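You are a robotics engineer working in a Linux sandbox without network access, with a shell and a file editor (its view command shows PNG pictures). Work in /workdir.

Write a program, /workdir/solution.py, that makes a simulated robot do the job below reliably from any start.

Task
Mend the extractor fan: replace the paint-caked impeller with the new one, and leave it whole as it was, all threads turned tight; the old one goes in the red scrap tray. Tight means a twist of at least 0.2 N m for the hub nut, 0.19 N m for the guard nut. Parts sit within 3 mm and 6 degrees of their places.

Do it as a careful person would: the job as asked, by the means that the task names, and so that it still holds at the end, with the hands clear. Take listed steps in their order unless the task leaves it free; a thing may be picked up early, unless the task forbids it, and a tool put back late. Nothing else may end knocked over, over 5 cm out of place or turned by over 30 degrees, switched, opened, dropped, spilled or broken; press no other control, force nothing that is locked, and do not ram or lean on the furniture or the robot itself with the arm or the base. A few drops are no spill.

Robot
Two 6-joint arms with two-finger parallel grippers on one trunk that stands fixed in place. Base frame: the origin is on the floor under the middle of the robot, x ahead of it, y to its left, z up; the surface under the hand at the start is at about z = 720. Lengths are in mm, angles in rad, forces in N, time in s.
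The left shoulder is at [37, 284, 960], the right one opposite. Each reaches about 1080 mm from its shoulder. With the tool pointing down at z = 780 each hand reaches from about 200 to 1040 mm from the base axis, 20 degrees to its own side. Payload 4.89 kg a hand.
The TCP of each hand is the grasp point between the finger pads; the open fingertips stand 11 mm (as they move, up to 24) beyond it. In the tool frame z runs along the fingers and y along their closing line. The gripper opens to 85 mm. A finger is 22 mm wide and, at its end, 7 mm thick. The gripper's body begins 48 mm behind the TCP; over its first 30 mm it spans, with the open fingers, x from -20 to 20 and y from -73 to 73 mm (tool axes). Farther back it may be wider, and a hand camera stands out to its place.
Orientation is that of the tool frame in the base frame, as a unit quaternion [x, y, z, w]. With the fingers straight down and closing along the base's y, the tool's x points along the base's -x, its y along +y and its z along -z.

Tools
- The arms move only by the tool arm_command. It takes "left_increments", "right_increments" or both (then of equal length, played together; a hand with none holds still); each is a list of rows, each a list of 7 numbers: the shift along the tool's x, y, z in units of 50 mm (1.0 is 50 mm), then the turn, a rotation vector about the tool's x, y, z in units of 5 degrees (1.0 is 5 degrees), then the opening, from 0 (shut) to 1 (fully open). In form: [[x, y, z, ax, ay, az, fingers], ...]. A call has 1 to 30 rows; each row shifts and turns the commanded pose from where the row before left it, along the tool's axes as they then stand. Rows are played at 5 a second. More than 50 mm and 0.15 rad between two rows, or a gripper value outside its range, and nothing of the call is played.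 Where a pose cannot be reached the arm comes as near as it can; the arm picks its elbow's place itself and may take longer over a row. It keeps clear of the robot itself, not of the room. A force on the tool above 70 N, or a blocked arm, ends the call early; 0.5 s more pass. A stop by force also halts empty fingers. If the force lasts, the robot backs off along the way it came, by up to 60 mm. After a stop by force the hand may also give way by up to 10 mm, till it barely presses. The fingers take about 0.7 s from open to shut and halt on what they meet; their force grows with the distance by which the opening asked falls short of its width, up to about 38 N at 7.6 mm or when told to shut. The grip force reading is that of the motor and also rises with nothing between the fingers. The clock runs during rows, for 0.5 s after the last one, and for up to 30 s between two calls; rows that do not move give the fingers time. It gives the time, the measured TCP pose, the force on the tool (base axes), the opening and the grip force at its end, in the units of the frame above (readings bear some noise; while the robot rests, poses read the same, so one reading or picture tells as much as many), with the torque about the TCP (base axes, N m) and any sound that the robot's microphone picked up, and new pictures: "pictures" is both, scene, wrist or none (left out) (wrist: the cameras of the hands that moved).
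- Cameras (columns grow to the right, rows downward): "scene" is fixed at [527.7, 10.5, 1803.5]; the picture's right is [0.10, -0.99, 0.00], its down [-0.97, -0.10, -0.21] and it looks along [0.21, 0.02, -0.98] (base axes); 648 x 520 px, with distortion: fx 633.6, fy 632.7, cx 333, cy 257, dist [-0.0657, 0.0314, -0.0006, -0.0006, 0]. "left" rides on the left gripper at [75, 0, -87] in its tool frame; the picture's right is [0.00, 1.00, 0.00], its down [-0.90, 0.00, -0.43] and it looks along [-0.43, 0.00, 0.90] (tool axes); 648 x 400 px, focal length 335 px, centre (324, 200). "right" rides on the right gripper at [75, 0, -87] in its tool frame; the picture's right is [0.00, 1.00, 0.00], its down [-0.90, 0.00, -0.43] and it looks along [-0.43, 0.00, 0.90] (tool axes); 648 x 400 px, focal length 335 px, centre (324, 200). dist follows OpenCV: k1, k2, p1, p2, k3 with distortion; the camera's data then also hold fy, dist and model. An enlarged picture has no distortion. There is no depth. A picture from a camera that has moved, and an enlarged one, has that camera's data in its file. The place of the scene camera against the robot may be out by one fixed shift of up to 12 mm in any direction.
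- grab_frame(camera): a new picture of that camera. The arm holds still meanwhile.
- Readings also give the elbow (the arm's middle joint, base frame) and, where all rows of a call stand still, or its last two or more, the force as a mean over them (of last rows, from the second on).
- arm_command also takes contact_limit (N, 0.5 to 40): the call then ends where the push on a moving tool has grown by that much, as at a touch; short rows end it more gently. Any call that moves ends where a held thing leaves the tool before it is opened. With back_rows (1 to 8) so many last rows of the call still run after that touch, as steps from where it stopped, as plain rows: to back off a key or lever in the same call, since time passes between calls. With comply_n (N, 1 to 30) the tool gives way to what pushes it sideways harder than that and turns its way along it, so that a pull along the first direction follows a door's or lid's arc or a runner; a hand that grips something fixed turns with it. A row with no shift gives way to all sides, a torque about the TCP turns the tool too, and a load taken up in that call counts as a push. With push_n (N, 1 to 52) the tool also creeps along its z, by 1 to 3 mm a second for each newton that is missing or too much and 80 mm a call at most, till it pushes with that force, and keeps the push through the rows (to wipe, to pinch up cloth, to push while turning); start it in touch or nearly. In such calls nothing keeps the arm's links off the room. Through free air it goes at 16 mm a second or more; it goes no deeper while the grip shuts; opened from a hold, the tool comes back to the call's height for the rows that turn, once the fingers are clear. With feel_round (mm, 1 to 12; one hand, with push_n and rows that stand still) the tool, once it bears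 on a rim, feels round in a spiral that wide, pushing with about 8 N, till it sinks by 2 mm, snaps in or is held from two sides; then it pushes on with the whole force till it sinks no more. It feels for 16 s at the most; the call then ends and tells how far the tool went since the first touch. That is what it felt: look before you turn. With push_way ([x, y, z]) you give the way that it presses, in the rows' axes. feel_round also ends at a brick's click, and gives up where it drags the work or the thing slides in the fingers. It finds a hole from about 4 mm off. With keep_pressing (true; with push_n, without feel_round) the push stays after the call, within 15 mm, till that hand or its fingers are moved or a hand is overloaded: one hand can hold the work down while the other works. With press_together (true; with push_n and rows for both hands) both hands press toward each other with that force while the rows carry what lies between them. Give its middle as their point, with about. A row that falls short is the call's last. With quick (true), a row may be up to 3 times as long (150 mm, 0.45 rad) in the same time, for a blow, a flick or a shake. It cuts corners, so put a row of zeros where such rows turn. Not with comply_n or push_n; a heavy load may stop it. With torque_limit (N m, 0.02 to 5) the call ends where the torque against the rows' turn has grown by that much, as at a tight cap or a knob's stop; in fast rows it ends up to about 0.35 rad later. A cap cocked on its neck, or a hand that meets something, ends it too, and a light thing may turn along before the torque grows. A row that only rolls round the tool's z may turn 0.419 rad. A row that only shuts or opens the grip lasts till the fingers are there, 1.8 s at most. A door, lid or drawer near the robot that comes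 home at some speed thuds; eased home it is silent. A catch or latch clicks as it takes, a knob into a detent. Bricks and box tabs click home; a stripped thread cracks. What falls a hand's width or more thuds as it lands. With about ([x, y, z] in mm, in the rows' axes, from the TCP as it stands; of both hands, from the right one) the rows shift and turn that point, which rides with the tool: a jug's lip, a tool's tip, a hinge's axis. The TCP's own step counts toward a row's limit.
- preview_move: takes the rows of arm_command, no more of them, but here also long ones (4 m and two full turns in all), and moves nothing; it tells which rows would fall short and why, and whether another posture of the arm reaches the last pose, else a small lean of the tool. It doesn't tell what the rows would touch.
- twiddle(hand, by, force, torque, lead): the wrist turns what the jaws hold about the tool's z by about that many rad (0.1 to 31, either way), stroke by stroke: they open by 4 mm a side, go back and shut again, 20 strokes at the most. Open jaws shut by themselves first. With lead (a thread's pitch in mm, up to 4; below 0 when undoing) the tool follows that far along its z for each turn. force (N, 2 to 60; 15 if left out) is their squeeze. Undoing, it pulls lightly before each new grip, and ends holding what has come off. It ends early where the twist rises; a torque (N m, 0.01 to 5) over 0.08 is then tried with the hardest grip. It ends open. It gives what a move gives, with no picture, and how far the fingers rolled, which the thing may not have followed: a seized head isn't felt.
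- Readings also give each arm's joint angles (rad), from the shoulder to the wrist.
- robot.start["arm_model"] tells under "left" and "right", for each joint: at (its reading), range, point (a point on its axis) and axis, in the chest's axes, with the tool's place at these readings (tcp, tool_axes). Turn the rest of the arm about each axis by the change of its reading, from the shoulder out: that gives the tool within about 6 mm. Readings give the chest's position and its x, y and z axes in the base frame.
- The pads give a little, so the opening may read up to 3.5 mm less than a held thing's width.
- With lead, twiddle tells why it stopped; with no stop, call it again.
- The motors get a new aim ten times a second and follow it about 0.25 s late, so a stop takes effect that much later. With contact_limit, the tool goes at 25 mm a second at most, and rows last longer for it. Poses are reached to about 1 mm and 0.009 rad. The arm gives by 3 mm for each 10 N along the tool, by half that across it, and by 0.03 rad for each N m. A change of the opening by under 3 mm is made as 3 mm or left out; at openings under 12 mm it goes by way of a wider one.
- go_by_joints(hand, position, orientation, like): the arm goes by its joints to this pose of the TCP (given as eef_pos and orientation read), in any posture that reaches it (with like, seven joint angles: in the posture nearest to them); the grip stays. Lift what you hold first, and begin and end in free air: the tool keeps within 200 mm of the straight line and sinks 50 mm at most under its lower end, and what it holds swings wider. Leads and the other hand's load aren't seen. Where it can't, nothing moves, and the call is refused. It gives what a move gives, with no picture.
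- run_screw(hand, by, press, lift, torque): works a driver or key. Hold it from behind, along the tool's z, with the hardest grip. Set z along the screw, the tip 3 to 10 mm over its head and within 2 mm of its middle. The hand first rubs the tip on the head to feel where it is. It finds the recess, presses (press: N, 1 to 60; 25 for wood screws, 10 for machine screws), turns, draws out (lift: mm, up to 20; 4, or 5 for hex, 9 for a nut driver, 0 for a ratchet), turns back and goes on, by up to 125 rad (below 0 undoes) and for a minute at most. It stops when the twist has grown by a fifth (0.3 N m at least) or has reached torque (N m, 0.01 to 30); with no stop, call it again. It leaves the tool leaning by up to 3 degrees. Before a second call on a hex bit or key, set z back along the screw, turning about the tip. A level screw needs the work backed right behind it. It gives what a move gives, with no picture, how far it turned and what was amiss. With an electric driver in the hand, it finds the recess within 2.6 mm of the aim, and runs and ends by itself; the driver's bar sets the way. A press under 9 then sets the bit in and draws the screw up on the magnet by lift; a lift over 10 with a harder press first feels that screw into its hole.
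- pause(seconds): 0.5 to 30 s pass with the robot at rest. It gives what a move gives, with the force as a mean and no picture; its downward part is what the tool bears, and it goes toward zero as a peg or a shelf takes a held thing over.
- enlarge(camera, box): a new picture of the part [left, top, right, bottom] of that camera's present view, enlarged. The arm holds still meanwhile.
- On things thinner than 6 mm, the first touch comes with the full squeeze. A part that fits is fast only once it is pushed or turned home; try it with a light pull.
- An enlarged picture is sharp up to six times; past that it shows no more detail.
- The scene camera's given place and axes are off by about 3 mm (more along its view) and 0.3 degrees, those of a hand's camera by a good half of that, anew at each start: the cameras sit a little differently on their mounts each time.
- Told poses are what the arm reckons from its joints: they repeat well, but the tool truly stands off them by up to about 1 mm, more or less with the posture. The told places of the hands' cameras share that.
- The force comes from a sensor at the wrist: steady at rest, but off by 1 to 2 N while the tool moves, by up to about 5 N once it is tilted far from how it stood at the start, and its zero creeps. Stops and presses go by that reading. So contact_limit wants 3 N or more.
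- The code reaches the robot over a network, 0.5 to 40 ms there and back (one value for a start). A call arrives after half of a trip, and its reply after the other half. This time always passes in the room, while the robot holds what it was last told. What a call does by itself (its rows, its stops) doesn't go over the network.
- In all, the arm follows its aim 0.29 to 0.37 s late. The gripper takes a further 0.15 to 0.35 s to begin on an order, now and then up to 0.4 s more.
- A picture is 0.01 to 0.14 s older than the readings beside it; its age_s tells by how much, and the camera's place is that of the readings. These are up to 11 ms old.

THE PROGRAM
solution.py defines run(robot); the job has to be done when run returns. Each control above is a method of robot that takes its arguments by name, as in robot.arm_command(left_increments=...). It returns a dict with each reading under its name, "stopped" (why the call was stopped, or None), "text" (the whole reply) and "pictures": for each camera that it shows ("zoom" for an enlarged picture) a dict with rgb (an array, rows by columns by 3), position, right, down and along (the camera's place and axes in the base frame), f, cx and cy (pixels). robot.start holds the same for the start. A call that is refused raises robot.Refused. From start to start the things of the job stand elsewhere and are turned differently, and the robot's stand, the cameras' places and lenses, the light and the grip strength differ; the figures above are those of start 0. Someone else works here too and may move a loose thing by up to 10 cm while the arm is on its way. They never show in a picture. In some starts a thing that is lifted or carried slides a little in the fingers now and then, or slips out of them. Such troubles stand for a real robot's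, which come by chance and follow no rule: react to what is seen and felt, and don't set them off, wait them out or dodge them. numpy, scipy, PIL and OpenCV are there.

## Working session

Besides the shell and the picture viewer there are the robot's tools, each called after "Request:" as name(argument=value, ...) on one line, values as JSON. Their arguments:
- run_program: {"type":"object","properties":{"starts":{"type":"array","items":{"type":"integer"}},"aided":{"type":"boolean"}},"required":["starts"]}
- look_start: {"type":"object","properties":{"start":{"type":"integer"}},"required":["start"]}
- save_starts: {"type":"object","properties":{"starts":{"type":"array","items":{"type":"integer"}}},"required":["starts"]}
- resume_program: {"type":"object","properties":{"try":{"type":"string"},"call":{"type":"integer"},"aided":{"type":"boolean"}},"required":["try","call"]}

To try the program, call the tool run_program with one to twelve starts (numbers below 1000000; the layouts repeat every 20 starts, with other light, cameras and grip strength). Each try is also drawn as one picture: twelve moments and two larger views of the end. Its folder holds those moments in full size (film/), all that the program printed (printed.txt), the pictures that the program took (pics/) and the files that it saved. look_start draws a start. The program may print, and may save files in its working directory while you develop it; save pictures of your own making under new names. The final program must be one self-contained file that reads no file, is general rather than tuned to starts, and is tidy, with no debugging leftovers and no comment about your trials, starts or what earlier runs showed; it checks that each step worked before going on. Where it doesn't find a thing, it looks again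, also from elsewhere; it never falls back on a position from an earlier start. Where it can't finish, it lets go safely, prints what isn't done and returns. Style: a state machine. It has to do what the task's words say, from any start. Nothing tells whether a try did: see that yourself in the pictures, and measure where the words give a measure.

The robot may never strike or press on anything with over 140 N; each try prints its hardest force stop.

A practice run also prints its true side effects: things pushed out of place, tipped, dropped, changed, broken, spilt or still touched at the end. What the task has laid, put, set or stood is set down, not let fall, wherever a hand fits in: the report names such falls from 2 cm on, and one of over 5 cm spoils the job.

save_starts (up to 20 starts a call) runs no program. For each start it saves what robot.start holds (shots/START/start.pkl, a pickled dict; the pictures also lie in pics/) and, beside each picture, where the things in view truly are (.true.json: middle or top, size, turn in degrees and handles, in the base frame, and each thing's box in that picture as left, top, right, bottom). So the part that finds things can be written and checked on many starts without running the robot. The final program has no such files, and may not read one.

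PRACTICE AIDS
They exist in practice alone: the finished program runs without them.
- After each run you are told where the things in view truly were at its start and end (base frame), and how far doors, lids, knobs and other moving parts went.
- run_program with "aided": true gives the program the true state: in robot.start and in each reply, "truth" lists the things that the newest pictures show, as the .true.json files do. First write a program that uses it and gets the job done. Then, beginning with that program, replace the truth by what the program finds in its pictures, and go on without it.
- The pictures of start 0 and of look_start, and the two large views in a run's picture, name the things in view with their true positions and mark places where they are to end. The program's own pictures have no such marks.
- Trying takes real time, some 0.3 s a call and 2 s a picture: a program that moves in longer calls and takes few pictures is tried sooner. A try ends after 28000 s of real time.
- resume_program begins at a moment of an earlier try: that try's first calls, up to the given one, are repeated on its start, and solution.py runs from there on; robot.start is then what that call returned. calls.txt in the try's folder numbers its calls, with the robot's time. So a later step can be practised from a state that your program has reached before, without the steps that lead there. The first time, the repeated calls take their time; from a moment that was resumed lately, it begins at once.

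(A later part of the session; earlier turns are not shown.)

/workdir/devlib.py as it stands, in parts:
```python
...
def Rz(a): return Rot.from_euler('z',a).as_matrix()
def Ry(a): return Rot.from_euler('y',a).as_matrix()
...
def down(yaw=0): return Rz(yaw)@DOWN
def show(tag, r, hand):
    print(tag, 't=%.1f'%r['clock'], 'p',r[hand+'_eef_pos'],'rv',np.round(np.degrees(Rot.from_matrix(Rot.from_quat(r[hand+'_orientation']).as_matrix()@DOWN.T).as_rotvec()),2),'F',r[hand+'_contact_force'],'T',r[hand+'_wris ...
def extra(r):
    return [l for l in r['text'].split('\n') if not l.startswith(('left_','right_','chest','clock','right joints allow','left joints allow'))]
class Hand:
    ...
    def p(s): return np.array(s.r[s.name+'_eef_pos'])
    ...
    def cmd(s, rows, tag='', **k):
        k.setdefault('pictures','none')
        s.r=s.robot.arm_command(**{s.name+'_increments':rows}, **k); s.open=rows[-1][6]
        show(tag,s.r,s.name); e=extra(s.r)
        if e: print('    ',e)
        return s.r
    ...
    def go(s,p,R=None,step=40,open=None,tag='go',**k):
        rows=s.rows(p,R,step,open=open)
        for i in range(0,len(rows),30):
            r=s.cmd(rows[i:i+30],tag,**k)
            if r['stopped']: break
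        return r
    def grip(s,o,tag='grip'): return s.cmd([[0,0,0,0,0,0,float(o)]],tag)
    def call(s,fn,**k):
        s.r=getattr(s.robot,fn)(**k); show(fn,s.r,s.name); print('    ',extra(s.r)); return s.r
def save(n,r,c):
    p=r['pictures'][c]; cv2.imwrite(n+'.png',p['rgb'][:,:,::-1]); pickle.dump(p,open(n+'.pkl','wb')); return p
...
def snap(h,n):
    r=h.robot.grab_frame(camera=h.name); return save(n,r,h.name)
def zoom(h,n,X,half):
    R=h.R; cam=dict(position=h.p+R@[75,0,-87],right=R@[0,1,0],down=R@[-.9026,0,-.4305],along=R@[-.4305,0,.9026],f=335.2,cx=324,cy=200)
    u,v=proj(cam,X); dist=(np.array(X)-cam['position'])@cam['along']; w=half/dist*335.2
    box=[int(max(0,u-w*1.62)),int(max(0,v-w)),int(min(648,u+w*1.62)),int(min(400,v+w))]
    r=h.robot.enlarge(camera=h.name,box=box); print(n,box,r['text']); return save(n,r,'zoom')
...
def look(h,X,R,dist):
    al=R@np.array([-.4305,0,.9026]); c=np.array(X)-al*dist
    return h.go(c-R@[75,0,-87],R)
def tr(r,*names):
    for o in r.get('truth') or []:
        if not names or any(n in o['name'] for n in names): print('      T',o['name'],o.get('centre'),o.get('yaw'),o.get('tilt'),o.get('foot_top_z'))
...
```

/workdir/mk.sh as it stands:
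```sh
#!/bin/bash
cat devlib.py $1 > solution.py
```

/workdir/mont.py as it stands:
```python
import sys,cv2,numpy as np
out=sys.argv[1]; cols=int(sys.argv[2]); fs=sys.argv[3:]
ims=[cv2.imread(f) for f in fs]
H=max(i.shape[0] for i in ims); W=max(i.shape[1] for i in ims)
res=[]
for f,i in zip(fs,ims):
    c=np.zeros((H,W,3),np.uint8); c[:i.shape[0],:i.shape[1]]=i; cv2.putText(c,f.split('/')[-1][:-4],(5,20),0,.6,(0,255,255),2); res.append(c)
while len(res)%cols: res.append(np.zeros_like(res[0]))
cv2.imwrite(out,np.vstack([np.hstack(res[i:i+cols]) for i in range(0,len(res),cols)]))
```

View /workdir/my/a.png

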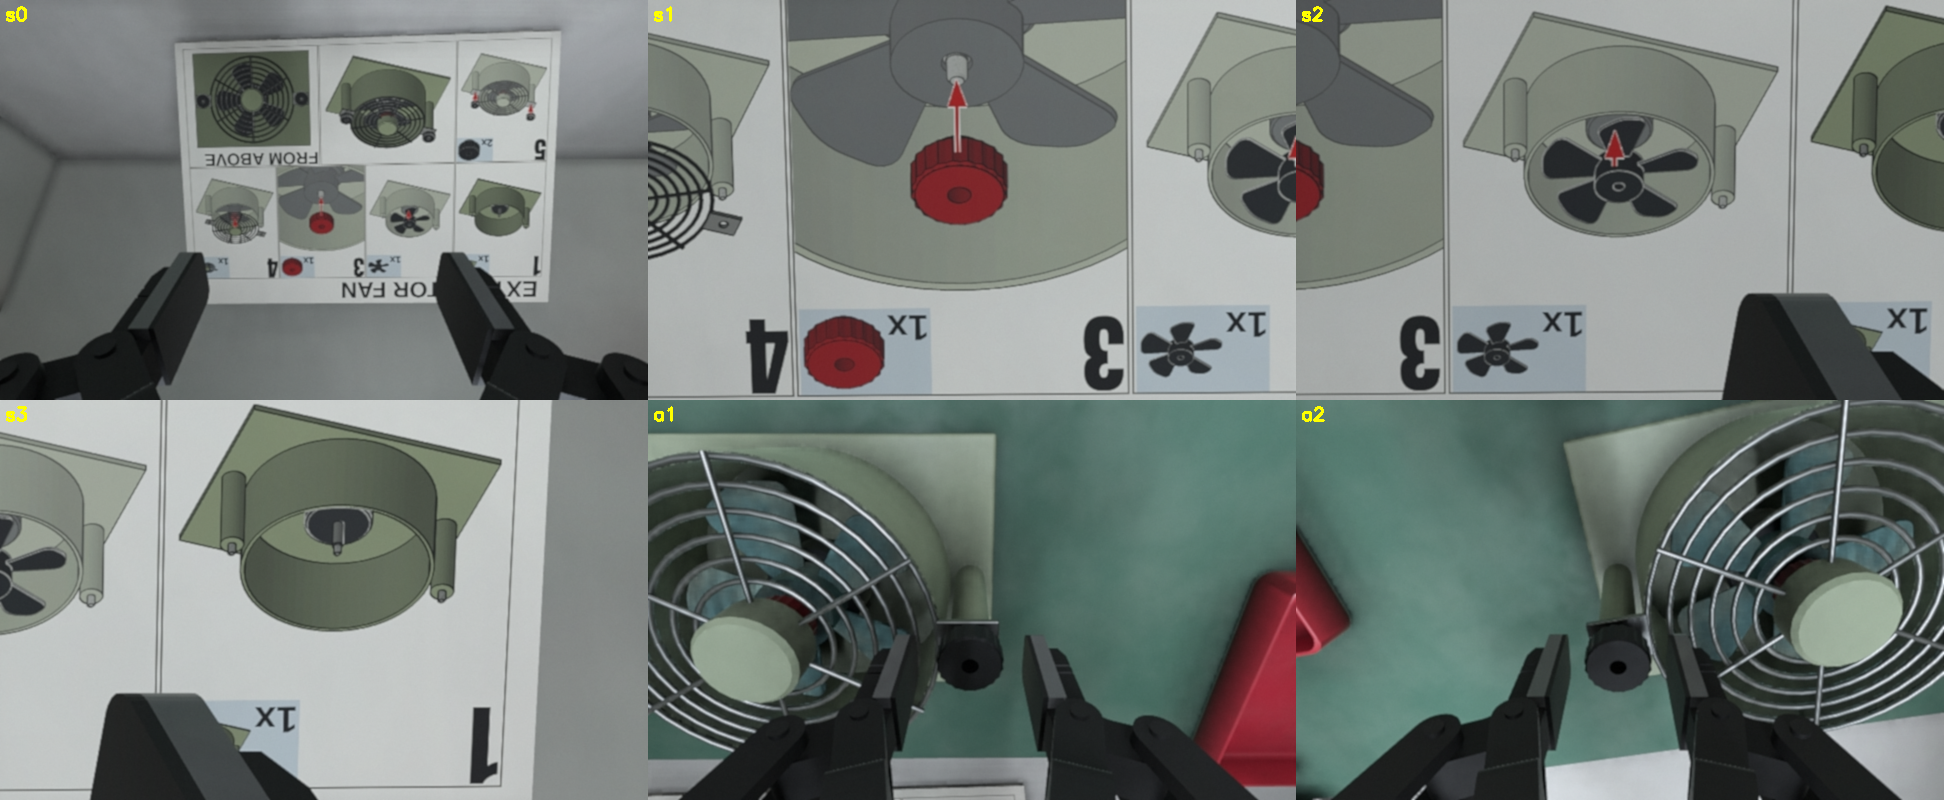

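```bash
cd /workdir; cat runs/004_start4/calls.txt; cat > e3.py <<'EOF'
def run(robot):
    C=np.array([775.,-145,0])
    h=Hand(robot,'right')
    for i in range(4):
        r=h.call('twiddle',hand='right',by=-31,force=30,torque=1.0,lead=-1.0); tr(r,'guard nut')
        if r['right_finger_gap']<30: break
    print(r['text'])
    r=robot.grab_frame(camera='right'); save('a2',r,'right'); tr(r,'nut')
    h.open=0
    h.go(h.p+15*Z,step=5); tr(h.r,'guard nut')
    zoom(h,'a3',h.p-20*Z,35)
    h.go(h.p+25*Z,down(),step=5); tr(h.r,'guard nut')
    zoom(h,'a4',h.p-30*Z,45)
EOF
./mk.sh e3.py
```

```text
1 1.9 s arm_command
2 2.0 s grab_frame
3 2.0 s enlarge
4 2.0 s enlarge
5 2.1 s enlarge
6 4.2 s arm_command
7 6.7 s arm_command
8 6.7 s grab_frame
9 78.9 s twiddle
10 79.0 s grab_frame
```

Request:
resume_program(try="004_start4", call=9, aided=true)

```text
start 4: the program ran to its end; ended at 215 s after 7 calls; force stops 0; side effects: fan nut0 is still touched; picture: runs/005_start4/film.png
truly, at the start (base frame, mm): new impeller middle [632.0, 289.0, 740.0], turned -125.0 degrees; fan guard middle [775.0, -145.0, 811.0], turned -90.0 degrees; hub nut middle [775.0, -145.0, 788.0], turned -90.0 degrees; guard nut middle [775.0, -59.0, 813.0], turned -90.0 degrees; guard nut middle [775.0, -231.0, 813.0], turned -90.0 degrees; paint-caked impeller middle [775.0, -148.0, 768.0], turned -90.0 degrees; fan scrap top [853.0, 201.0, 732.0], turned -90.0 degrees; fan housing middle [775.0, -145.0, 770.0], turned -90.0 degrees; extractor fan board middle [775.0, -145.0, 724.0], turned -90.0 degrees
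truly, at the end (base frame, mm): new impeller middle [632.0, 289.0, 740.0], turned -125.0 degrees; fan guard middle [775.0, -145.0, 811.0], turned -90.0 degrees; hub nut middle [775.0, -145.0, 788.0], turned -90.0 degrees; guard nut middle [774.0, -60.0, 863.0], turned -91.0 degrees; guard nut middle [775.0, -231.0, 813.0], turned -90.0 degrees; paint-caked impeller middle [775.0, -149.0, 768.0], turned -90.0 degrees; fan scrap top [853.0, 201.0, 732.0], turned -90.0 degrees; fan housing middle [775.0, -145.0, 770.0], turned -90.0 degrees; extractor fan board middle [775.0, -145.0, 724.0], turned -90.0 degrees; red scrap tray middle [853.0, 201.0, 743.0], turned -90.0 degrees; leaflet middle [1082.0, -218.0, 853.0], turned -88.0 degrees
twiddle t=144.3 p [775.2, -59.0, 839.3] rv [ -0.34  -0.68 169.09] F [-0.5, 0.0, -0.3] T [0.0, -0.08, -0.01] gap 38.7 gf 0.0 j6 -2.653 stop None
     ['fingers rolled: -12.566', 'strokes: 5']
      T guard nut [775.0, -59.0, 817.0] 79.0 0 [809.0, 825.0]
      T guard nut [775.0, -231.0, 813.0] -90.0 0 [805.0, 821.0]
twiddle t=208.3 p [774.3, -59.1, 846.3] rv [ -0.17  -0.85 168.98] F [0.3, 0.3, -0.9] T [-0.04, 0.03, -0.01] gap 26.1 gf 41.2 j6 -2.651 stop it has come off its thread and is still held
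     ['fingers rolled: -12.566', 'strokes: 5', 'stopped: it has come off its thread and is still held']
      T guard nut [775.0, -59.0, 824.0] 78.0 1 [816.0, 832.0]
      T guard nut [775.0, -231.0, 813.0] -90.0 0 [805.0, 821.0]
clock: 208.3
left_eef_pos: [520.3, 209.0, 1077.8]
left_orientation: [0.0, 1.0, 0.0, 0.0]
left_contact_force: [0.0, 0.5, 0.3]
left_wrist_torque: [-0.08, -0.01, 0.0]
left_finger_gap: 85.2
left_grasp_force: 0.0
left_joint angles: [0.162, 0.005, 0.0, 1.733, 1.738, 1.571, 0.162]
left_elbow: [61.1, 413.0, 1385.0]
right_eef_pos: [774.3, -59.1, 846.3]
right_orientation: [0.995, -0.096, 0.001, -0.005]
right_contact_force: [0.3, 0.3, -0.9]
right_wrist_torque: [-0.04, 0.03, -0.01]
right_finger_gap: 26.1
right_grasp_force: 41.2
right_joint angles: [0.297, 0.867, 0.0, 1.089, 1.962, 1.564, -2.651]
right_elbow: [367.9, -318.0, 1235.1]
chest position: [0.0, 0.0, 960.0]
chest axes: [[1.0, 0.0, 0.0], [0.0, 1.0, 0.0], [0.0, 0.0, 1.0]]
fingers rolled: -12.566
strokes: 5
stopped: it has come off its thread and is still held
      T hub nut [775.0, -145.0, 788.0] -90.0 0 [780.0, 796.0]
      T guard nut [775.0, -59.0, 824.0] 78.0 1 [816.0, 832.0]
      T guard nut [775.0, -231.0, 813.0] -90.0 0 [805.0, 821.0]
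go t=209.6 p [774.2, -59.0, 861.2] rv [ -0.17  -0.85 168.98] F [0.2, 0.2, -0.8] T [-0.02, 0.02, 0.0] gap 26.1 gf 40.6 j6 -2.651 stop None
      T guard nut [775.0, -59.0, 839.0] 78.0 1 [831.0, 847.0]
      T guard nut [775.0, -231.0, 813.0] -90.0 0 [805.0, 821.0]
a3 [177, 165, 472, 347] 2.20 times; it has an f, cx and cy of its own
go t=214.8 p [774.3, -59.6, 885.2] rv [-0.23 -0.23  0.23] F [0.1, 0.0, -0.7] T [0.01, 0.0, -0.02] gap 26.1 gf 41.4 j6 0.297 stop None
      T guard nut [774.0, -60.0, 863.0] -91.0 1 [855.0, 871.0]
      T guard nut [775.0, -231.0, 813.0] -90.0 0 [805.0, 821.0]
a4 [147, 132, 501, 351] 1.83 times; it has an f, cx and cy of its own
```

```bash
cd /workdir; cat >> devlib.py <<'EOF'
def unscrew(h,N,ztcp,lead=-1.0):
    h.go(N+(ztcp+45)*Z,down(),open=0.5)
    h.go(N+ztcp*Z,down(),step=15,contact_limit=5)
    for i in range(6):
        r=h.call('twiddle',hand=h.name,by=-31,force=30,torque=1.0,lead=lead); tr(r,'nut')
        if r['stopped']: break
    h.open=0
def park(h,P,ztcp,o=0.5):
    h.go(P+h.p[2]*Z,down()); h.go(P+(ztcp+10)*Z,down(),step=25)
    h.go(P+(ztcp-6)*Z,step=2,contact_limit=4); h.grip(o); h.go(h.p+120*Z); tr(h.r)
EOF
cat > e4.py <<'EOF'
def run(robot):
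    C=np.array([775.,-145,0])
    h=Hand(robot,'right'); h.open=0
    park(h,C+[-125,60,0],728+30)
    unscrew(h,C+[0,-86,0],835)
    h.go(h.p+30*Z,step=10)
    park(h,C+[-125,-60,0],728+30)
    look(h,C+810*Z,down(),200); snap(h,'a1'); zoom(h,'a2',C+[0,86,805],20); zoom(h,'a3',C+[0,-86,805],20)
    h.go(C+870*Z,down(),open=0.7)
    h.go(C+833*Z,down(),step=10,contact_limit=5); snap(h,'a4')
    h.grip(0); tr(h.r,'guard')
    h.go(C+875*Z,down(),step=5); tr(h.r,'guard'); snap(h,'a5')
    park(h,C+[0,-230,0],833-74,0.7)
    look(h,C+780*Z,down(),220); snap(h,'b1'); zoom(h,'b2',C+780*Z,65); zoom(h,'b3',C+785*Z,25); zoom(h,'b4',C+[0,86,805],20)
    look(h,C+780*Z,Ry(np.radians(20))@down(),220); zoom(h,'b5',C+780*Z,65)
    look(h,C+790*Z,Ry(np.radians(-30))@down(),240); zoom(h,'b6',C+790*Z,40); zoom(h,'b7',C+[0,86,805],20)
EOF
./mk.sh e4.py
```

```text
(no output)
```

Request:
resume_program(try="005_start4", call=15, aided=true)

```text
start 4: the program ran to its end; ended at 464 s after 41 calls; force stops 0; side effects: none; picture: runs/006_start4/film.png
truly, at the start (base frame, mm): new impeller middle [632.0, 289.0, 740.0], turned -125.0 degrees; fan guard middle [775.0, -145.0, 811.0], turned -90.0 degrees; hub nut middle [775.0, -145.0, 788.0], turned -90.0 degrees; guard nut middle [775.0, -59.0, 813.0], turned -90.0 degrees; guard nut middle [775.0, -231.0, 813.0], turned -90.0 degrees; paint-caked impeller middle [775.0, -148.0, 768.0], turned -90.0 degrees; fan scrap top [853.0, 201.0, 732.0], turned -90.0 degrees; fan housing middle [775.0, -145.0, 770.0], turned -90.0 degrees; extractor fan board middle [775.0, -145.0, 724.0], turned -90.0 degrees
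truly, at the end (base frame, mm): new impeller middle [632.0, 289.0, 740.0], turned -125.0 degrees; fan guard middle [775.0, -376.0, 737.0], turned -90.0 degrees; hub nut middle [775.0, -145.0, 788.0], turned -90.0 degrees; guard nut middle [651.0, -85.0, 736.0], turned -91.0 degrees; guard nut middle [650.0, -205.0, 736.0], turned -90.0 degrees; paint-caked impeller middle [775.0, -149.0, 768.0], turned -90.0 degrees; fan scrap top [853.0, 201.0, 732.0], turned -90.0 degrees; fan housing middle [775.0, -145.0, 770.0], turned -90.0 degrees; extractor fan board middle [775.0, -145.0, 724.0], turned -90.0 degrees; leaflet middle [1082.0, -218.0, 853.0], turned -88.0 degrees; red scrap tray middle [853.0, 201.0, 743.0], turned -90.0 degrees
, 744.0]
go t=452.0 p [775.3, -375.1, 873.5] rv [ 0.46 -0.23  0.11] F [-0.3, 0.6, -0.8] T [-0.07, -0.06, -0.01] gap 39.9 gf 40.8 j6 -0.131 stop None
go t=453.9 p [774.9, -375.3, 768.9] rv [-0.11  0.23  0.11] F [-0.2, 0.4, -0.1] T [-0.05, -0.04, 0.02] gap 39.9 gf 41.0 j6 -0.127 stop None
go t=455.8 p [774.9, -375.0, 759.7] rv [-0.11  0.23  0.11] F [-0.4, 0.3, 0.1] T [0.01, -0.09, 0.02] gap 39.9 gf 40.9 j6 -0.127 stop stopped in row 7 (right hand): the force on the tool changed by as much as was asked; the commanded pose now lies on the row's line, as far along as the tool got
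     ["stopped in row 7 (right hand): the force on the tool changed by as much as was asked; the commanded pose now lies on the row's line, as far along as the tool got"]
grip t=457.1 p [774.9, -375.0, 759.7] rv [-0.11  0.23  0.11] F [-0.3, 0.3, 0.4] T [-0.02, -0.09, 0.02] gap 59.7 gf 0.0 j6 -0.127 stop None
go t=458.4 p [773.7, -375.6, 879.6] rv [-0.11  0.23  0.11] F [0.0, -0.1, -0.4] T [0.03, -0.02, -0.01] gap 59.7 gf 0.1 j6 -0.129 stop None
      T new impeller [632.0, 289.0, 740.0] -125.0 10 [713.0, 766.0]
      T fan guard [775.0, -376.0, 737.0] -90.0 0 [728.0, 746.0]
      T hub nut [775.0, -145.0, 788.0] -90.0 0 [780.0, 796.0]
      T guard nut [651.0, -85.0, 736.0] -91.0 0 [728.0, 744.0]
      T guard nut [650.0, -205.0, 736.0] -90.0 0 [728.0, 744.0]
      T paint-caked impeller [775.0, -149.0, 768.0] -90.0 0 [756.0, 780.0]
      T fan scrap None -90.0 None None
      T fan housing [775.0, -145.0, 770.0] -90.0 0 [728.0, 811.0]
      T extractor fan board [775.0, -145.0, 724.0] -90.0 0 [720.0, 728.0]
      T leaflet [1082.0, -218.0, 853.0] -88.0 0 [720.0, 985.0]
go t=460.3 p [756.9, -144.3, 891.8] rv [-0.23 -0.23 -0.34] F [-0.2, -0.2, -0.1] T [0.04, -0.09, 0.0] gap 59.7 gf 0.0 j6 0.206 stop None
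b2 [162, 97, 484, 296] 2.01 times; it has an f, cx and cy of its own
b3 [260, 161, 386, 239] 5.13 times; it has an f, cx and cy of its own
b4 [415, 180, 525, 248] 5.88 times; it has an f, cx and cy of its own
go t=461.8 p [794.5, -144.9, 891.5] rv [ 0.   19.81  0.12] F [-0.5, 0.2, 0.3] T [-0.03, -0.14, 0.01] gap 59.7 gf 0.1 j6 0.155 stop None
b5 [163, 100, 484, 298] 2.02 times; it has an f, cx and cy of its own
go t=463.9 p [685.2, -145.9, 888.4] rv [  0.23 -29.91   0.  ] F [-0.1, 0.5, -0.3] T [-0.02, -0.03, -0.02] gap 59.7 gf 0.1 j6 0.229 stop None
b6 [234, 144, 414, 256] 3.57 times; it has an f, cx and cy of its own
b7 [402, 188, 495, 246] 6.90 times; it has an f, cx and cy of its own
```

```bash
cd /workdir/runs/006_start4; python3 ../../mont.py ../../my/a.png 3 a2.png a4.png a5.png b2.png b3.png b4.png b5.png b6.png b7.png; grep -v "^      T" printed.txt | cut -c1-210 | head -50; grep -n "twiddle\|grab\|enl" calls.txt; tail -1 calls.txt
```

```text
go t=216.3 p [649.2, -84.7, 885.9] rv [ 0.11  0.11 -0.11] F [0.4, 0.5, -0.4] T [-0.06, 0.06, -0.01] gap 26.1 gf 40.9 j6 0.319 stop None
go t=218.0 p [650.2, -84.2, 768.0] rv [ 0.11  0.23 -0.11] F [0.1, 0.1, 0.0] T [0.0, 0.0, 0.01] gap 26.1 gf 40.7 j6 0.319 stop None
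go t=220.1 p [650.9, -84.9, 758.2] rv [ 0.11  0.23 -0.11] F [0.2, 0.5, 0.4] T [-0.06, 0.0, 0.01] gap 26.1 gf 41.1 j6 0.318 stop stopped in row 8 (right hand): the force on the tool changed by as much as was ask
     ["stopped in row 8 (right hand): the force on the tool changed by as much as was asked; the commanded pose now lies on the row's line, as far along as the tool got"]
grip t=221.4 p [650.9, -84.9, 758.2] rv [ 0.11  0.23 -0.11] F [0.2, 0.3, 0.1] T [-0.04, 0.02, 0.01] gap 42.9 gf 0.0 j6 0.318 stop None
go t=222.7 p [649.8, -85.4, 878.4] rv [ 0.11  0.11 -0.11] F [0.4, 0.0, -0.7] T [0.01, 0.03, -0.02] gap 42.9 gf 0.0 j6 0.318 stop None
go t=224.4 p [776.0, -230.3, 879.8] rv [ 0.11  0.34 -0.11] F [0.3, -0.1, 0.0] T [0.01, 0.03, -0.02] gap 42.9 gf 0.1 j6 0.077 stop None
go t=226.9 p [774.9, -231.3, 835.1] rv [-0.23 -0.46 -0.11] F [0.3, 0.4, 0.4] T [-0.05, 0.03, 0.03] gap 42.9 gf 0.0 j6 0.079 stop None
twiddle t=298.0 p [774.5, -231.0, 838.8] rv [-1.6000e-01 -9.8000e-01  1.6007e+02] F [-0.4, 0.1, -0.2] T [-0.01, -0.08, -0.02] gap 38.7 gf 0.1 j6 -2.723 stop None
     ['fingers rolled: -15.359', 'strokes: 6']
twiddle t=365.3 p [775.1, -230.8, 841.1] rv [6.5000e-01 1.6000e-01 1.6055e+02] F [-0.1, 0.0, 0.3] T [0.02, -0.05, -0.01] gap 38.7 gf 0.2 j6 -2.724 stop None
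     ['fingers rolled: -12.566', 'strokes: 5']
twiddle t=427.2 p [774.8, -231.2, 848.2] rv [  0.     0.33 160.55] F [-0.4, 0.2, -0.6] T [0.0, -0.1, 0.0] gap 26.1 gf 40.7 j6 -2.724 stop it has come off its thread and is still held
     ['fingers rolled: -12.566', 'strokes: 5', 'stopped: it has come off its thread and is still held']
go t=428.5 p [774.6, -231.2, 877.8] rv [1.6000e-01 3.3000e-01 1.6055e+02] F [-0.1, 0.2, -0.5] T [-0.01, -0.04, -0.02] gap 26.1 gf 40.6 j6 -2.724 stop None
go t=433.4 p [650.4, -204.7, 878.2] rv [ 0.   -0.23  0.23] F [0.1, 0.3, -0.1] T [0.0, -0.03, 0.0] gap 26.1 gf 40.5 j6 0.131 stop None
go t=435.1 p [649.4, -205.0, 768.3] rv [ 0.    0.   -0.34] F [-0.3, 0.5, 0.4] T [-0.05, -0.06, 0.01] gap 26.1 gf 40.6 j6 0.14 stop None
go t=437.0 p [649.6, -204.9, 760.4] rv [ 0.    0.   -0.34] F [0.4, 0.0, 0.5] T [0.01, -0.02, 0.01] gap 26.1 gf 40.8 j6 0.14 stop stopped in row 7 (right hand): the force on the tool changed by as much as was as
     ["stopped in row 7 (right hand): the force on the tool changed by as much as was asked; the commanded pose now lies on the row's line, as far along as the tool got"]
grip t=438.5 p [649.6, -204.9, 760.4] rv [ 0.    0.   -0.34] F [0.0, 0.0, 0.5] T [0.0, -0.04, 0.01] gap 42.9 gf 0.2 j6 0.14 stop None
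go t=439.8 p [650.0, -204.7, 880.5] rv [ 0.   -0.11 -0.34] F [-0.2, 0.4, 0.2] T [-0.04, -0.05, -0.03] gap 42.9 gf 0.1 j6 0.14 stop None
go t=441.3 p [763.9, -145.2, 902.6] rv [-0.11  0.11 -0.34] F [-0.6, 0.3, 0.0] T [-0.01, -0.14, 0.0] gap 42.9 gf 0.1 j6 0.199 stop None
a2 [413, 163, 519, 229] 6.06 times; it has an f, cx and cy of its own
a3 [130, 165, 236, 230] 6.11 times; it has an f, cx and cy of its own
go t=443.0 p [775.5, -145.5, 869.9] rv [0.   0.11 0.11] F [-0.4, 0.3, 0.1] T [-0.04, -0.09, 0.0] gap 59.7 gf 0.0 j6 0.19 stop None
go t=445.2 p [774.5, -144.9, 833.5] rv [0.   0.11 0.11] F [-0.2, 0.8, 0.4] T [-0.09, -0.05, 0.01] gap 59.7 gf 0.1 j6 0.19 stop None
grip t=447.4 p [774.5, -144.9, 833.7] rv [-0.11  0.11  0.11] F [-0.5, 0.6, 1.1] T [-0.13, 0.02, -0.01] gap 39.9 gf 40.9 j6 0.19 stop None
go t=449.9 p [775.2, -144.4, 874.6] rv [0.   0.11 0.11] F [-0.5, 0.4, -1.3] T [-0.03, -0.11, -0.01] gap 39.9 gf 40.6 j6 0.19 stop None
go t=452.0 p [775.3, -375.1, 873.5] rv [ 0.46 -0.23  0.11] F [-0.3, 0.6, -0.8] T [-0.07, -0.06, -0.01] gap 39.9 gf 40.8 j6 -0.131 stop None
go t=453.9 p [774.9, -375.3, 768.9] rv [-0.11  0.23  0.11] F [-0.2, 0.4, -0.1] T [-0.05, -0.04, 0.02] gap 39.9 gf 41.0 j6 -0.127 stop None
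go t=455.8 p [774.9, -375.0, 759.7] rv [-0.11  0.23  0.11] F [-0.4, 0.3, 0.1] T [0.01, -0.09, 0.02] gap 39.9 gf 40.9 j6 -0.127 stop stopped in row 7 (right hand): the force on the tool changed by as much as was
     ["stopped in row 7 (right hand): the force on the tool changed by as much as was asked; the commanded pose now lies on the row's line, as far along as the tool got"]
grip t=457.1 p [774.9, -375.0, 759.7] rv [-0.11  0.23  0.11] F [-0.3, 0.3, 0.4] T [-0.02, -0.09, 0.02] gap 59.7 gf 0.0 j6 -0.127 stop None
go t=458.4 p [773.7, -375.6, 879.6] rv [-0.11  0.23  0.11] F [0.0, -0.1, -0.4] T [0.03, -0.02, -0.01] gap 59.7 gf 0.1 j6 -0.129 stop None
go t=460.3 p [756.9, -144.3, 891.8] rv [-0.23 -0.23 -0.34] F [-0.2, -0.2, -0.1] T [0.04, -0.09, 0.0] gap 59.7 gf 0.0 j6 0.206 stop None
b2 [162, 97, 484, 296] 2.01 times; it has an f, cx and cy of its own
b3 [260, 161, 386, 239] 5.13 times; it has an f, cx and cy of its own
b4 [415, 180, 525, 248] 5.88 times; it has an f, cx and cy of its own
go t=461.8 p [794.5, -144.9, 891.5] rv [ 0.   19.81  0.12] F [-0.5, 0.2, 0.3] T [-0.03, -0.14, 0.01] gap 59.7 gf 0.1 j6 0.155 stop None
b5 [163, 100, 484, 298] 2.02 times; it has an f, cx and cy of its own
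go t=463.9 p [685.2, -145.9, 888.4] rv [  0.23 -29.91   0.  ] F [-0.1, 0.5, -0.3] T [-0.02, -0.03, -0.02] gap 59.7 gf 0.1 j6 0.229 stop None
b6 [234, 144, 414, 256] 3.57 times; it has an f, cx and cy of its own
b7 [402, 188, 495, 246] 6.90 times; it has an f, cx and cy of its own
2:2 2.0 s grab_frame
3:3 2.0 s enlarge
4:4 2.0 s enlarge
5:5 2.1 s enlarge
8:8 6.7 s grab_frame
9:9 78.9 s twiddle
10:10 144.3 s twiddle
11:11 208.3 s twiddle
12:12 208.3 s grab_frame
14:14 209.7 s enlarge
23:23 298.0 s twiddle
24:24 365.3 s twiddle
25:25 427.2 s twiddle
33:33 441.3 s grab_frame
34:34 441.4 s enlarge
35:35 441.4 s enlarge
38:38 445.2 s grab_frame
41:41 449.9 s grab_frame
48:48 460.3 s grab_frame
49:49 460.4 s enlarge
50:50 460.4 s enlarge
51:51 460.4 s enlarge
53:53 461.8 s enlarge
55:55 463.9 s enlarge
56:56 464.0 s enlarge
56 464.0 s enlarge
```

View /workdir/my/a.png

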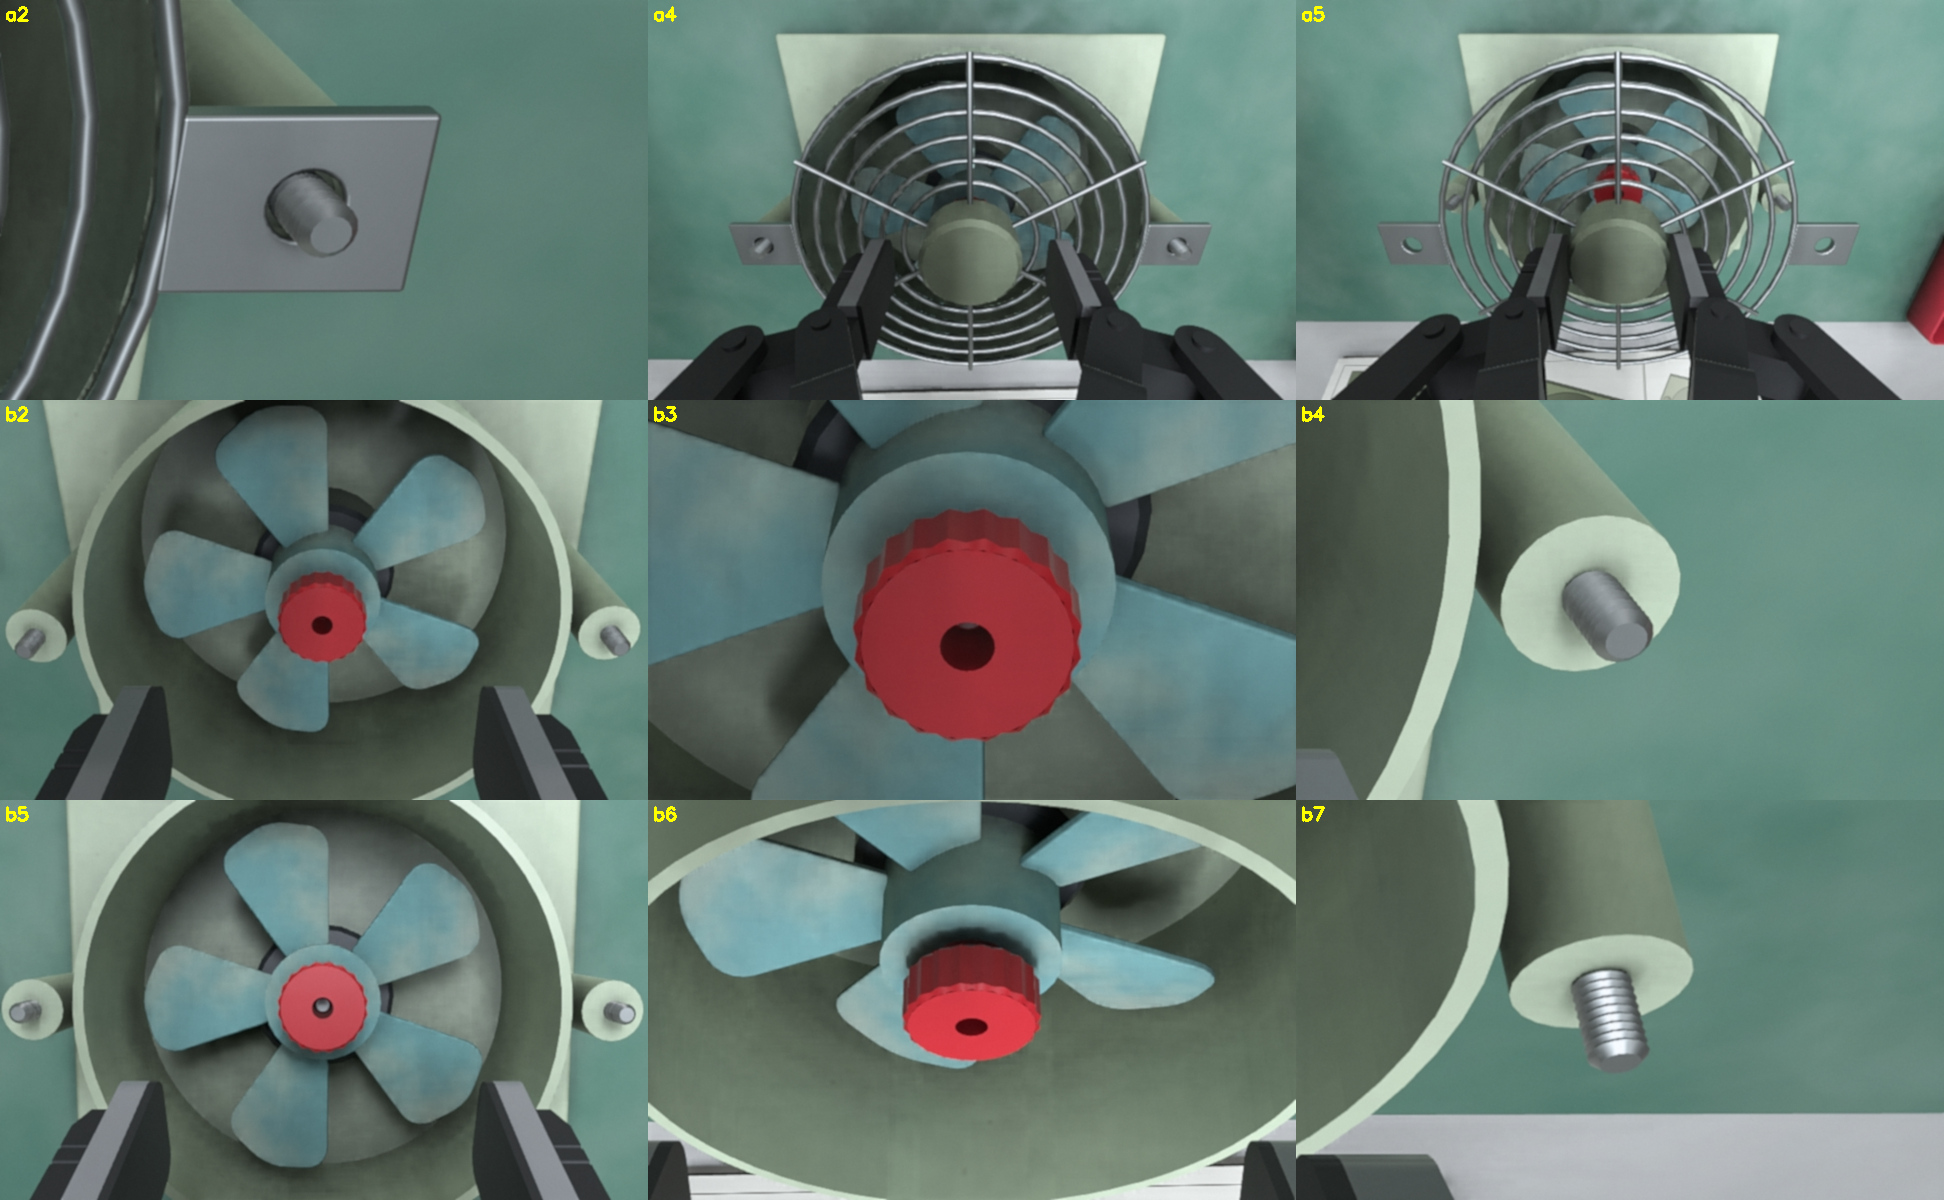

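```bash
cd /workdir; sed -i "s/^def show(tag, r, hand):/import time\nT0=time.time()\ndef show(tag, r, hand):/; s/print(tag, 't=%.1f'%r\['clock'\], 'p'/print(tag, 't=%.1f/%.0f'%(r['clock'],time.time()-T0), 'p'/; s/'stop',r\['stopped'\])/'stop',(r['stopped'] or '')[:70])/" devlib.py 2>/dev/null || true
python3 - <<'EOF'
s=open('/workdir/devlib.py').read()
if 'T0=time' not in s:
    s=s.replace("def show(tag, r, hand):","import time\nT0=time.time()\nnp.set_printoptions(suppress=True,precision=2)\ndef show(tag, r, hand):")
    s=s.replace("print(tag, 't=%.1f'%r['clock'], 'p'","print(tag, 't=%.1f/%.0f'%(r['clock'],time.time()-T0), 'p'")
    s=s.replace("'stop',r['stopped'])","'stop',(r['stopped'] or '')[:70])")
    s=s.replace("'right joints allow',","'stopped','right joints allow',")
open('/workdir/devlib.py','w').write(s)
EOF
sed -n 8,14p devlib.py | cut -c1-200
cat > e5.py <<'EOF'
def run(robot):
    C=np.array([775.,-145,0])
    h=Hand(robot,'right')
    h.go(C+880*Z,down(),open=0.5)
    h.go(C+808*Z,down(),step=15,contact_limit=5); snap(h,'a1')
    h.go(C+808*Z,down()); h.go(C+808*Z,down()); h.go(C+808*Z,down())
    # wind up clockwise
    h.cmd([[0,0,0,0,0,4.5,.45]]*7,'wind')
    for k in range(9):
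        h.grip(0); 
        n=14; a=-4.5
        h.cmd([[0,0,-1.0*22.5/360/50,0,0,a,0]]*n,'turn'); tr(h.r,'hub nut','caked')
        if k>=4:
            h.cmd([[0,0,-2/50,0,0,0,0]],'pull'); f=h.r['right_contact_force'][2]
            if f>-2.5: break
            h.cmd([[0,0,2/50,0,0,0,0]],'unpull')
        h.cmd([[0,0,0,0,0,0,.45]]+[[0,0,0,0,0,-a,.45]]*n,'back')
    h.go(h.p+10*Z,step=3); tr(h.r,'hub nut','caked')
EOF
./mk.sh e5.py
```

```text
import time
T0=time.time()
np.set_printoptions(suppress=True,precision=2)
def show(tag, r, hand):
    print(tag, 't=%.1f/%.0f'%(r['clock'],time.time()-T0), 'p',r[hand+'_eef_pos'],'rv',np.round(np.degrees(Rot.from_matrix(Rot.from_quat(r[hand+'_orientation']).as_matrix()@DOWN.T).as_rotvec()),2),'F',
def extra(r):
    return [l for l in r['text'].split('\n') if not l.startswith(('left_','right_','chest','clock','stopped','right joints allow','left joints allow'))]
```

Request:
resume_program(try="006_start4", call=47, aided=true)

```text
start 4: the program ran to its end; ended at 535 s after 33 calls; force stops 0; side effects: fan spinner is still touched; picture: runs/007_start4/film.png
truly, at the start (base frame, mm): new impeller middle [632.0, 289.0, 740.0], turned -125.0 degrees; fan guard middle [775.0, -145.0, 811.0], turned -90.0 degrees; hub nut middle [775.0, -145.0, 788.0], turned -90.0 degrees; guard nut middle [775.0, -59.0, 813.0], turned -90.0 degrees; guard nut middle [775.0, -231.0, 813.0], turned -90.0 degrees; paint-caked impeller middle [775.0, -148.0, 768.0], turned -90.0 degrees; fan scrap top [853.0, 201.0, 732.0], turned -90.0 degrees; fan housing middle [775.0, -145.0, 770.0], turned -90.0 degrees; extractor fan board middle [775.0, -145.0, 724.0], turned -90.0 degrees
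truly, at the end (base frame, mm): new impeller middle [632.0, 289.0, 740.0], turned -125.0 degrees; fan guard middle [775.0, -376.0, 737.0], turned -90.0 degrees; hub nut middle [775.0, -145.0, 807.0], turned -46.0 degrees; guard nut middle [651.0, -85.0, 736.0], turned -91.0 degrees; guard nut middle [650.0, -205.0, 736.0], turned -90.0 degrees; paint-caked impeller middle [775.0, -149.0, 768.0], turned -90.0 degrees; fan scrap top [853.0, 201.0, 732.0], turned -90.0 degrees; fan housing middle [775.0, -145.0, 770.0], turned -90.0 degrees; extractor fan board middle [775.0, -145.0, 724.0], turned -90.0 degrees; leaflet middle [1082.0, -218.0, 853.0], turned -88.0 degrees; red scrap tray middle [853.0, 201.0, 743.0], turned -90.0 degrees
 F [-0.4, 0.8, 0.1] T [0.01, -0.06, -0.02] gap 26.1 gf 40.8 j6 2.946 stop 
turn t=510.8/322 p [774.7, -145.1, 814.1] rv [  0.32   0.   157.27] F [-0.3, 3.3, -0.7] T [-0.07, -0.1, -0.05] gap 26.1 gf 40.8 j6 -2.555 stop 
      T hub nut [775.0, -145.0, 792.0] 45.0 0 [784.0, 800.0]
      T paint-caked impeller [775.0, -149.0, 768.0] -90.0 0 [756.0, 780.0]
pull t=511.7/322 p [774.7, -145.1, 814.1] rv [  0.32   0.   157.4 ] F [1.4, 2.6, -4.2] T [-0.08, -0.12, -0.03] gap 26.1 gf 41.3 j6 -2.557 stop 
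unpull t=512.6/323 p [774.7, -145.1, 814.1] rv [  0.32   0.   157.4 ] F [-1.3, 3.3, -2.1] T [-0.07, -0.07, -0.04] gap 26.1 gf 40.5 j6 -2.557 stop 
back t=516.7/325 p [775.0, -145.2, 815.0] rv [  -0.32   -0.   -157.74] F [-0.5, 0.1, -0.4] T [0.01, -0.09, -0.02] gap 38.1 gf 0.0 j6 2.943 stop 
grip t=518.0/327 p [774.9, -145.2, 814.9] rv [  -0.32   -0.   -157.74] F [-0.5, 0.0, -0.2] T [0.03, -0.09, -0.01] gap 26.1 gf 41.3 j6 2.944 stop 
turn t=521.5/331 p [775.2, -145.1, 815.8] rv [  0.16   0.   157.27] F [-0.4, 0.2, -0.1] T [-0.02, -0.12, -0.04] gap 26.1 gf 41.1 j6 -2.555 stop 
      T hub nut [775.0, -145.0, 793.0] -1.0 0 [785.0, 801.0]
      T paint-caked impeller [775.0, -149.0, 768.0] -90.0 0 [756.0, 780.0]
pull t=522.4/332 p [775.2, -145.1, 815.8] rv [  0.16   0.   157.27] F [0.1, 0.5, -5.3] T [-0.02, -0.13, -0.01] gap 26.1 gf 40.7 j6 -2.555 stop 
unpull t=523.3/333 p [775.2, -145.1, 815.8] rv [  0.16   0.   157.27] F [-0.7, 0.4, -3.5] T [-0.04, -0.06, -0.02] gap 26.1 gf 40.7 j6 -2.555 stop 
back t=527.6/335 p [775.2, -145.0, 816.1] rv [  -0.16    0.16 -157.74] F [-0.2, 0.3, 0.1] T [-0.03, -0.05, 0.01] gap 38.1 gf 0.0 j6 2.943 stop 
grip t=528.9/336 p [775.3, -145.1, 816.2] rv [  -0.16    0.16 -157.74] F [-0.1, -0.4, 0.4] T [-0.01, -0.07, 0.01] gap 26.1 gf 40.4 j6 2.943 stop 
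turn t=532.4/341 p [774.8, -145.2, 817.8] rv [  0.    0.  157.4] F [-0.5, -0.1, -0.2] T [0.02, -0.1, -0.02] gap 26.1 gf 41.0 j6 -2.555 stop 
      T hub nut [775.0, -145.0, 795.0] -45.0 0 [787.0, 803.0]
      T paint-caked impeller [775.0, -149.0, 768.0] -90.0 0 [756.0, 780.0]
pull t=533.3/342 p [775.0, -145.0, 819.6] rv [  0.     0.   157.27] F [-0.6, 0.1, -0.1] T [-0.01, -0.12, 0.0] gap 26.1 gf 40.7 j6 -2.555 stop 
go t=534.8/344 p [774.8, -145.0, 829.8] rv [  0.     0.   157.27] F [-0.5, 0.5, -0.5] T [-0.08, -0.11, -0.03] gap 26.1 gf 41.3 j6 -2.553 stop 
      T hub nut [775.0, -145.0, 807.0] -46.0 0 [799.0, 815.0]
      T paint-caked impeller [775.0, -149.0, 768.0] -90.0 0 [756.0, 780.0]
```

```bash
cd /workdir; tail -2 runs/007_start4/calls.txt; cat > e6.py <<'EOF'
def run(robot):
    C=np.array([775.,-145,0])
    h=Hand(robot,'right'); h.open=0
    h.go(C+870*Z,h.R); h.go(C+870*Z,down())
    zoom(h,'a0',h.p-22*Z,30)
    park(h,C+[-125,0,0],728+30)
    look(h,C+780*Z,down(),200); zoom(h,'b1',C+780*Z,65); zoom(h,'b2',C+780*Z,25)
    h.go(C+850*Z,down(),open=0.55)
    h.go(C+803*Z,down(),step=25)
    h.go(C+785*Z,down(),step=2,contact_limit=4); snap(h,'a1'); tr(h.r,'caked')
    h.go(h.p+2*Z)
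    h.grip(0); tr(h.r,'caked')
    h.go(C+870*Z,down(),step=5); tr(h.r,'caked'); snap(h,'a2')
    P=C+[-120,170,0]
    h.go(P+870*Z,down())
    l=Hand(robot,'left')
    h.go(P+[-100,0,900],Ry(np.radians(-60))@down())
    snap(h,'a3')
    r=robot.enlarge(camera='scene',box=[250,220,400,340]); save('sc',r,'zoom')
    h.go(P+870*Z,down())
    park(h,P,728+41,0.6)
    look(h,C+780*Z,down(),200); zoom(h,'c1',C+770*Z,30)
    look(h,C+790*Z,Ry(np.radians(-25))@down(),240); zoom(h,'c2',C+775*Z,25)
    P=P+740*Z
    look(h,P,Ry(np.radians(25))@down(),220); zoom(h,'d1',P,65)
    look(h,P,Ry(np.radians(-45))@down(),300); zoom(h,'d2',P,42)
    look(h,P,Rz(np.radians(50))@Ry(np.radians(-45))@down(),300); zoom(h,'d3',P,42)
    look(h,P,down(),220); zoom(h,'d4',P,65)
EOF
./mk.sh e6.py
```

```text
79 533.3 s arm_command
80 534.8 s arm_command
```

Request:
resume_program(try="007_start4", call=80, aided=true)

```text
start 4: the program ran to its end; ended at 589 s after 41 calls; force stops 0; side effects: none; picture: runs/008_start4/film.png
truly, at the start (base frame, mm): new impeller middle [632.0, 289.0, 740.0], turned -125.0 degrees; fan guard middle [775.0, -145.0, 811.0], turned -90.0 degrees; hub nut middle [775.0, -145.0, 788.0], turned -90.0 degrees; guard nut middle [775.0, -59.0, 813.0], turned -90.0 degrees; guard nut middle [775.0, -231.0, 813.0], turned -90.0 degrees; paint-caked impeller middle [775.0, -148.0, 768.0], turned -90.0 degrees; fan scrap top [853.0, 201.0, 732.0], turned -90.0 degrees; fan housing middle [775.0, -145.0, 770.0], turned -90.0 degrees; extractor fan board middle [775.0, -145.0, 724.0], turned -90.0 degrees
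truly, at the end (base frame, mm): new impeller middle [632.0, 289.0, 740.0], turned -125.0 degrees; fan guard middle [775.0, -376.0, 737.0], turned -90.0 degrees; hub nut middle [650.0, -145.0, 736.0], turned 157.0 degrees; guard nut middle [651.0, -85.0, 736.0], turned -91.0 degrees; guard nut middle [650.0, -205.0, 736.0], turned -90.0 degrees; paint-caked impeller middle [656.0, 22.0, 740.0], turned -90.0 degrees; fan scrap top [853.0, 201.0, 732.0], turned -90.0 degrees; fan housing middle [775.0, -145.0, 770.0], turned -90.0 degrees; extractor fan board middle [775.0, -145.0, 724.0], turned -90.0 degrees; red scrap tray middle [853.0, 201.0, 743.0], turned -90.0 degrees
  0.   0.23] F [-0.8, 0.3, -0.3] T [-0.03, -0.14, 0.02] gap 38.1 gf 40.1 j6 0.457 stop 
go t=570.6/116 p [655.4, 24.5, 779.2] rv [ 0.    0.   -0.34] F [-0.3, 0.4, 0.1] T [-0.03, -0.08, 0.01] gap 38.1 gf 40.8 j6 0.464 stop 
go t=573.1/118 p [655.8, 25.8, 763.9] rv [ 0.11  0.   -0.23] F [-1.4, 0.6, 2.8] T [0.01, -0.08, 0.0] gap 38.1 gf 40.5 j6 0.464 stop 
grip t=574.4/119 p [655.8, 25.9, 762.9] rv [ 0.11  0.   -0.23] F [-0.6, 0.4, 0.4] T [-0.04, -0.1, 0.0] gap 50.7 gf 0.0 j6 0.464 stop 
go t=575.7/120 p [655.8, 25.5, 882.8] rv [ 0.11 -0.11 -0.34] F [-0.8, 0.5, -0.1] T [-0.07, -0.12, -0.02] gap 50.7 gf 0.0 j6 0.464 stop 
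      T new impeller [632.0, 289.0, 740.0] -125.0 10 [713.0, 766.0]
      T fan guard [775.0, -376.0, 737.0] -90.0 0 [728.0, 746.0]
      T hub nut [650.0, -145.0, 736.0] 157.0 0 [728.0, 744.0]
      T guard nut [651.0, -85.0, 736.0] -91.0 0 [728.0, 744.0]
      T guard nut [650.0, -205.0, 736.0] -90.0 0 [728.0, 744.0]
      T paint-caked impeller [656.0, 22.0, 740.0] -90.0 0 [728.0, 752.0]
      T fan scrap None -90.0 None None
      T fan housing [775.0, -145.0, 770.0] -90.0 0 [728.0, 811.0]
      T extractor fan board [775.0, -145.0, 724.0] -90.0 0 [720.0, 728.0]
      T red scrap tray [853.0, 201.0, 743.0] -90.0 0 [728.0, 758.0]
go t=577.6/121 p [763.9, -144.6, 874.1] rv [-0.11  0.11  0.23] F [-0.4, 0.8, 0.2] T [-0.11, -0.07, 0.0] gap 50.7 gf 0.1 j6 0.19 stop 
c1 [245, 145, 401, 241] 4.15 times; it has an f, cx and cy of its own
go t=579.2/122 p [694.4, -144.7, 895.4] rv [ -0.12 -25.07   0.  ] F [0.0, 0.4, 0.1] T [-0.02, 0.01, -0.03] gap 50.7 gf 0.1 j6 0.229 stop 
c2 [269, 150, 378, 218] 5.88 times; it has an f, cx and cy of its own
go t=581.3/123 p [684.0, 25.7, 849.9] rv [ 0.23 25.07  0.  ] F [-1.0, -0.1, 1.0] T [0.03, -0.21, -0.01] gap 50.7 gf 0.0 j6 0.358 stop 
d1 [162, 101, 482, 299] 2.02 times; it has an f, cx and cy of its own
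go t=583.9/125 p [487.3, 24.3, 831.4] rv [  0.12 -45.03  -0.12] F [-0.2, 0.0, 0.0] T [0.03, 0.0, 0.01] gap 50.7 gf 0.0 j6 0.614 stop 
d2 [248, 152, 400, 246] 4.25 times; it has an f, cx and cy of its own
go t=586.0/127 p [546.9, -103.7, 832.1] rv [ 19.4  -42.07  47.53] F [0.2, 1.4, -0.1] T [-0.1, 0.03, -0.07] gap 50.7 gf 0.0 j6 -0.578 stop 
d3 [248, 152, 400, 246] 4.25 times; it has an f, cx and cy of its own
go t=588.5/129 p [636.3, 25.0, 851.8] rv [-0.11 -0.11 -0.23] F [-0.9, 0.0, -0.1] T [0.0, -0.16, -0.01] gap 50.7 gf 0.1 j6 0.476 stop 
d4 [163, 98, 485, 297] 2.01 times; it has an f, cx and cy of its own
```

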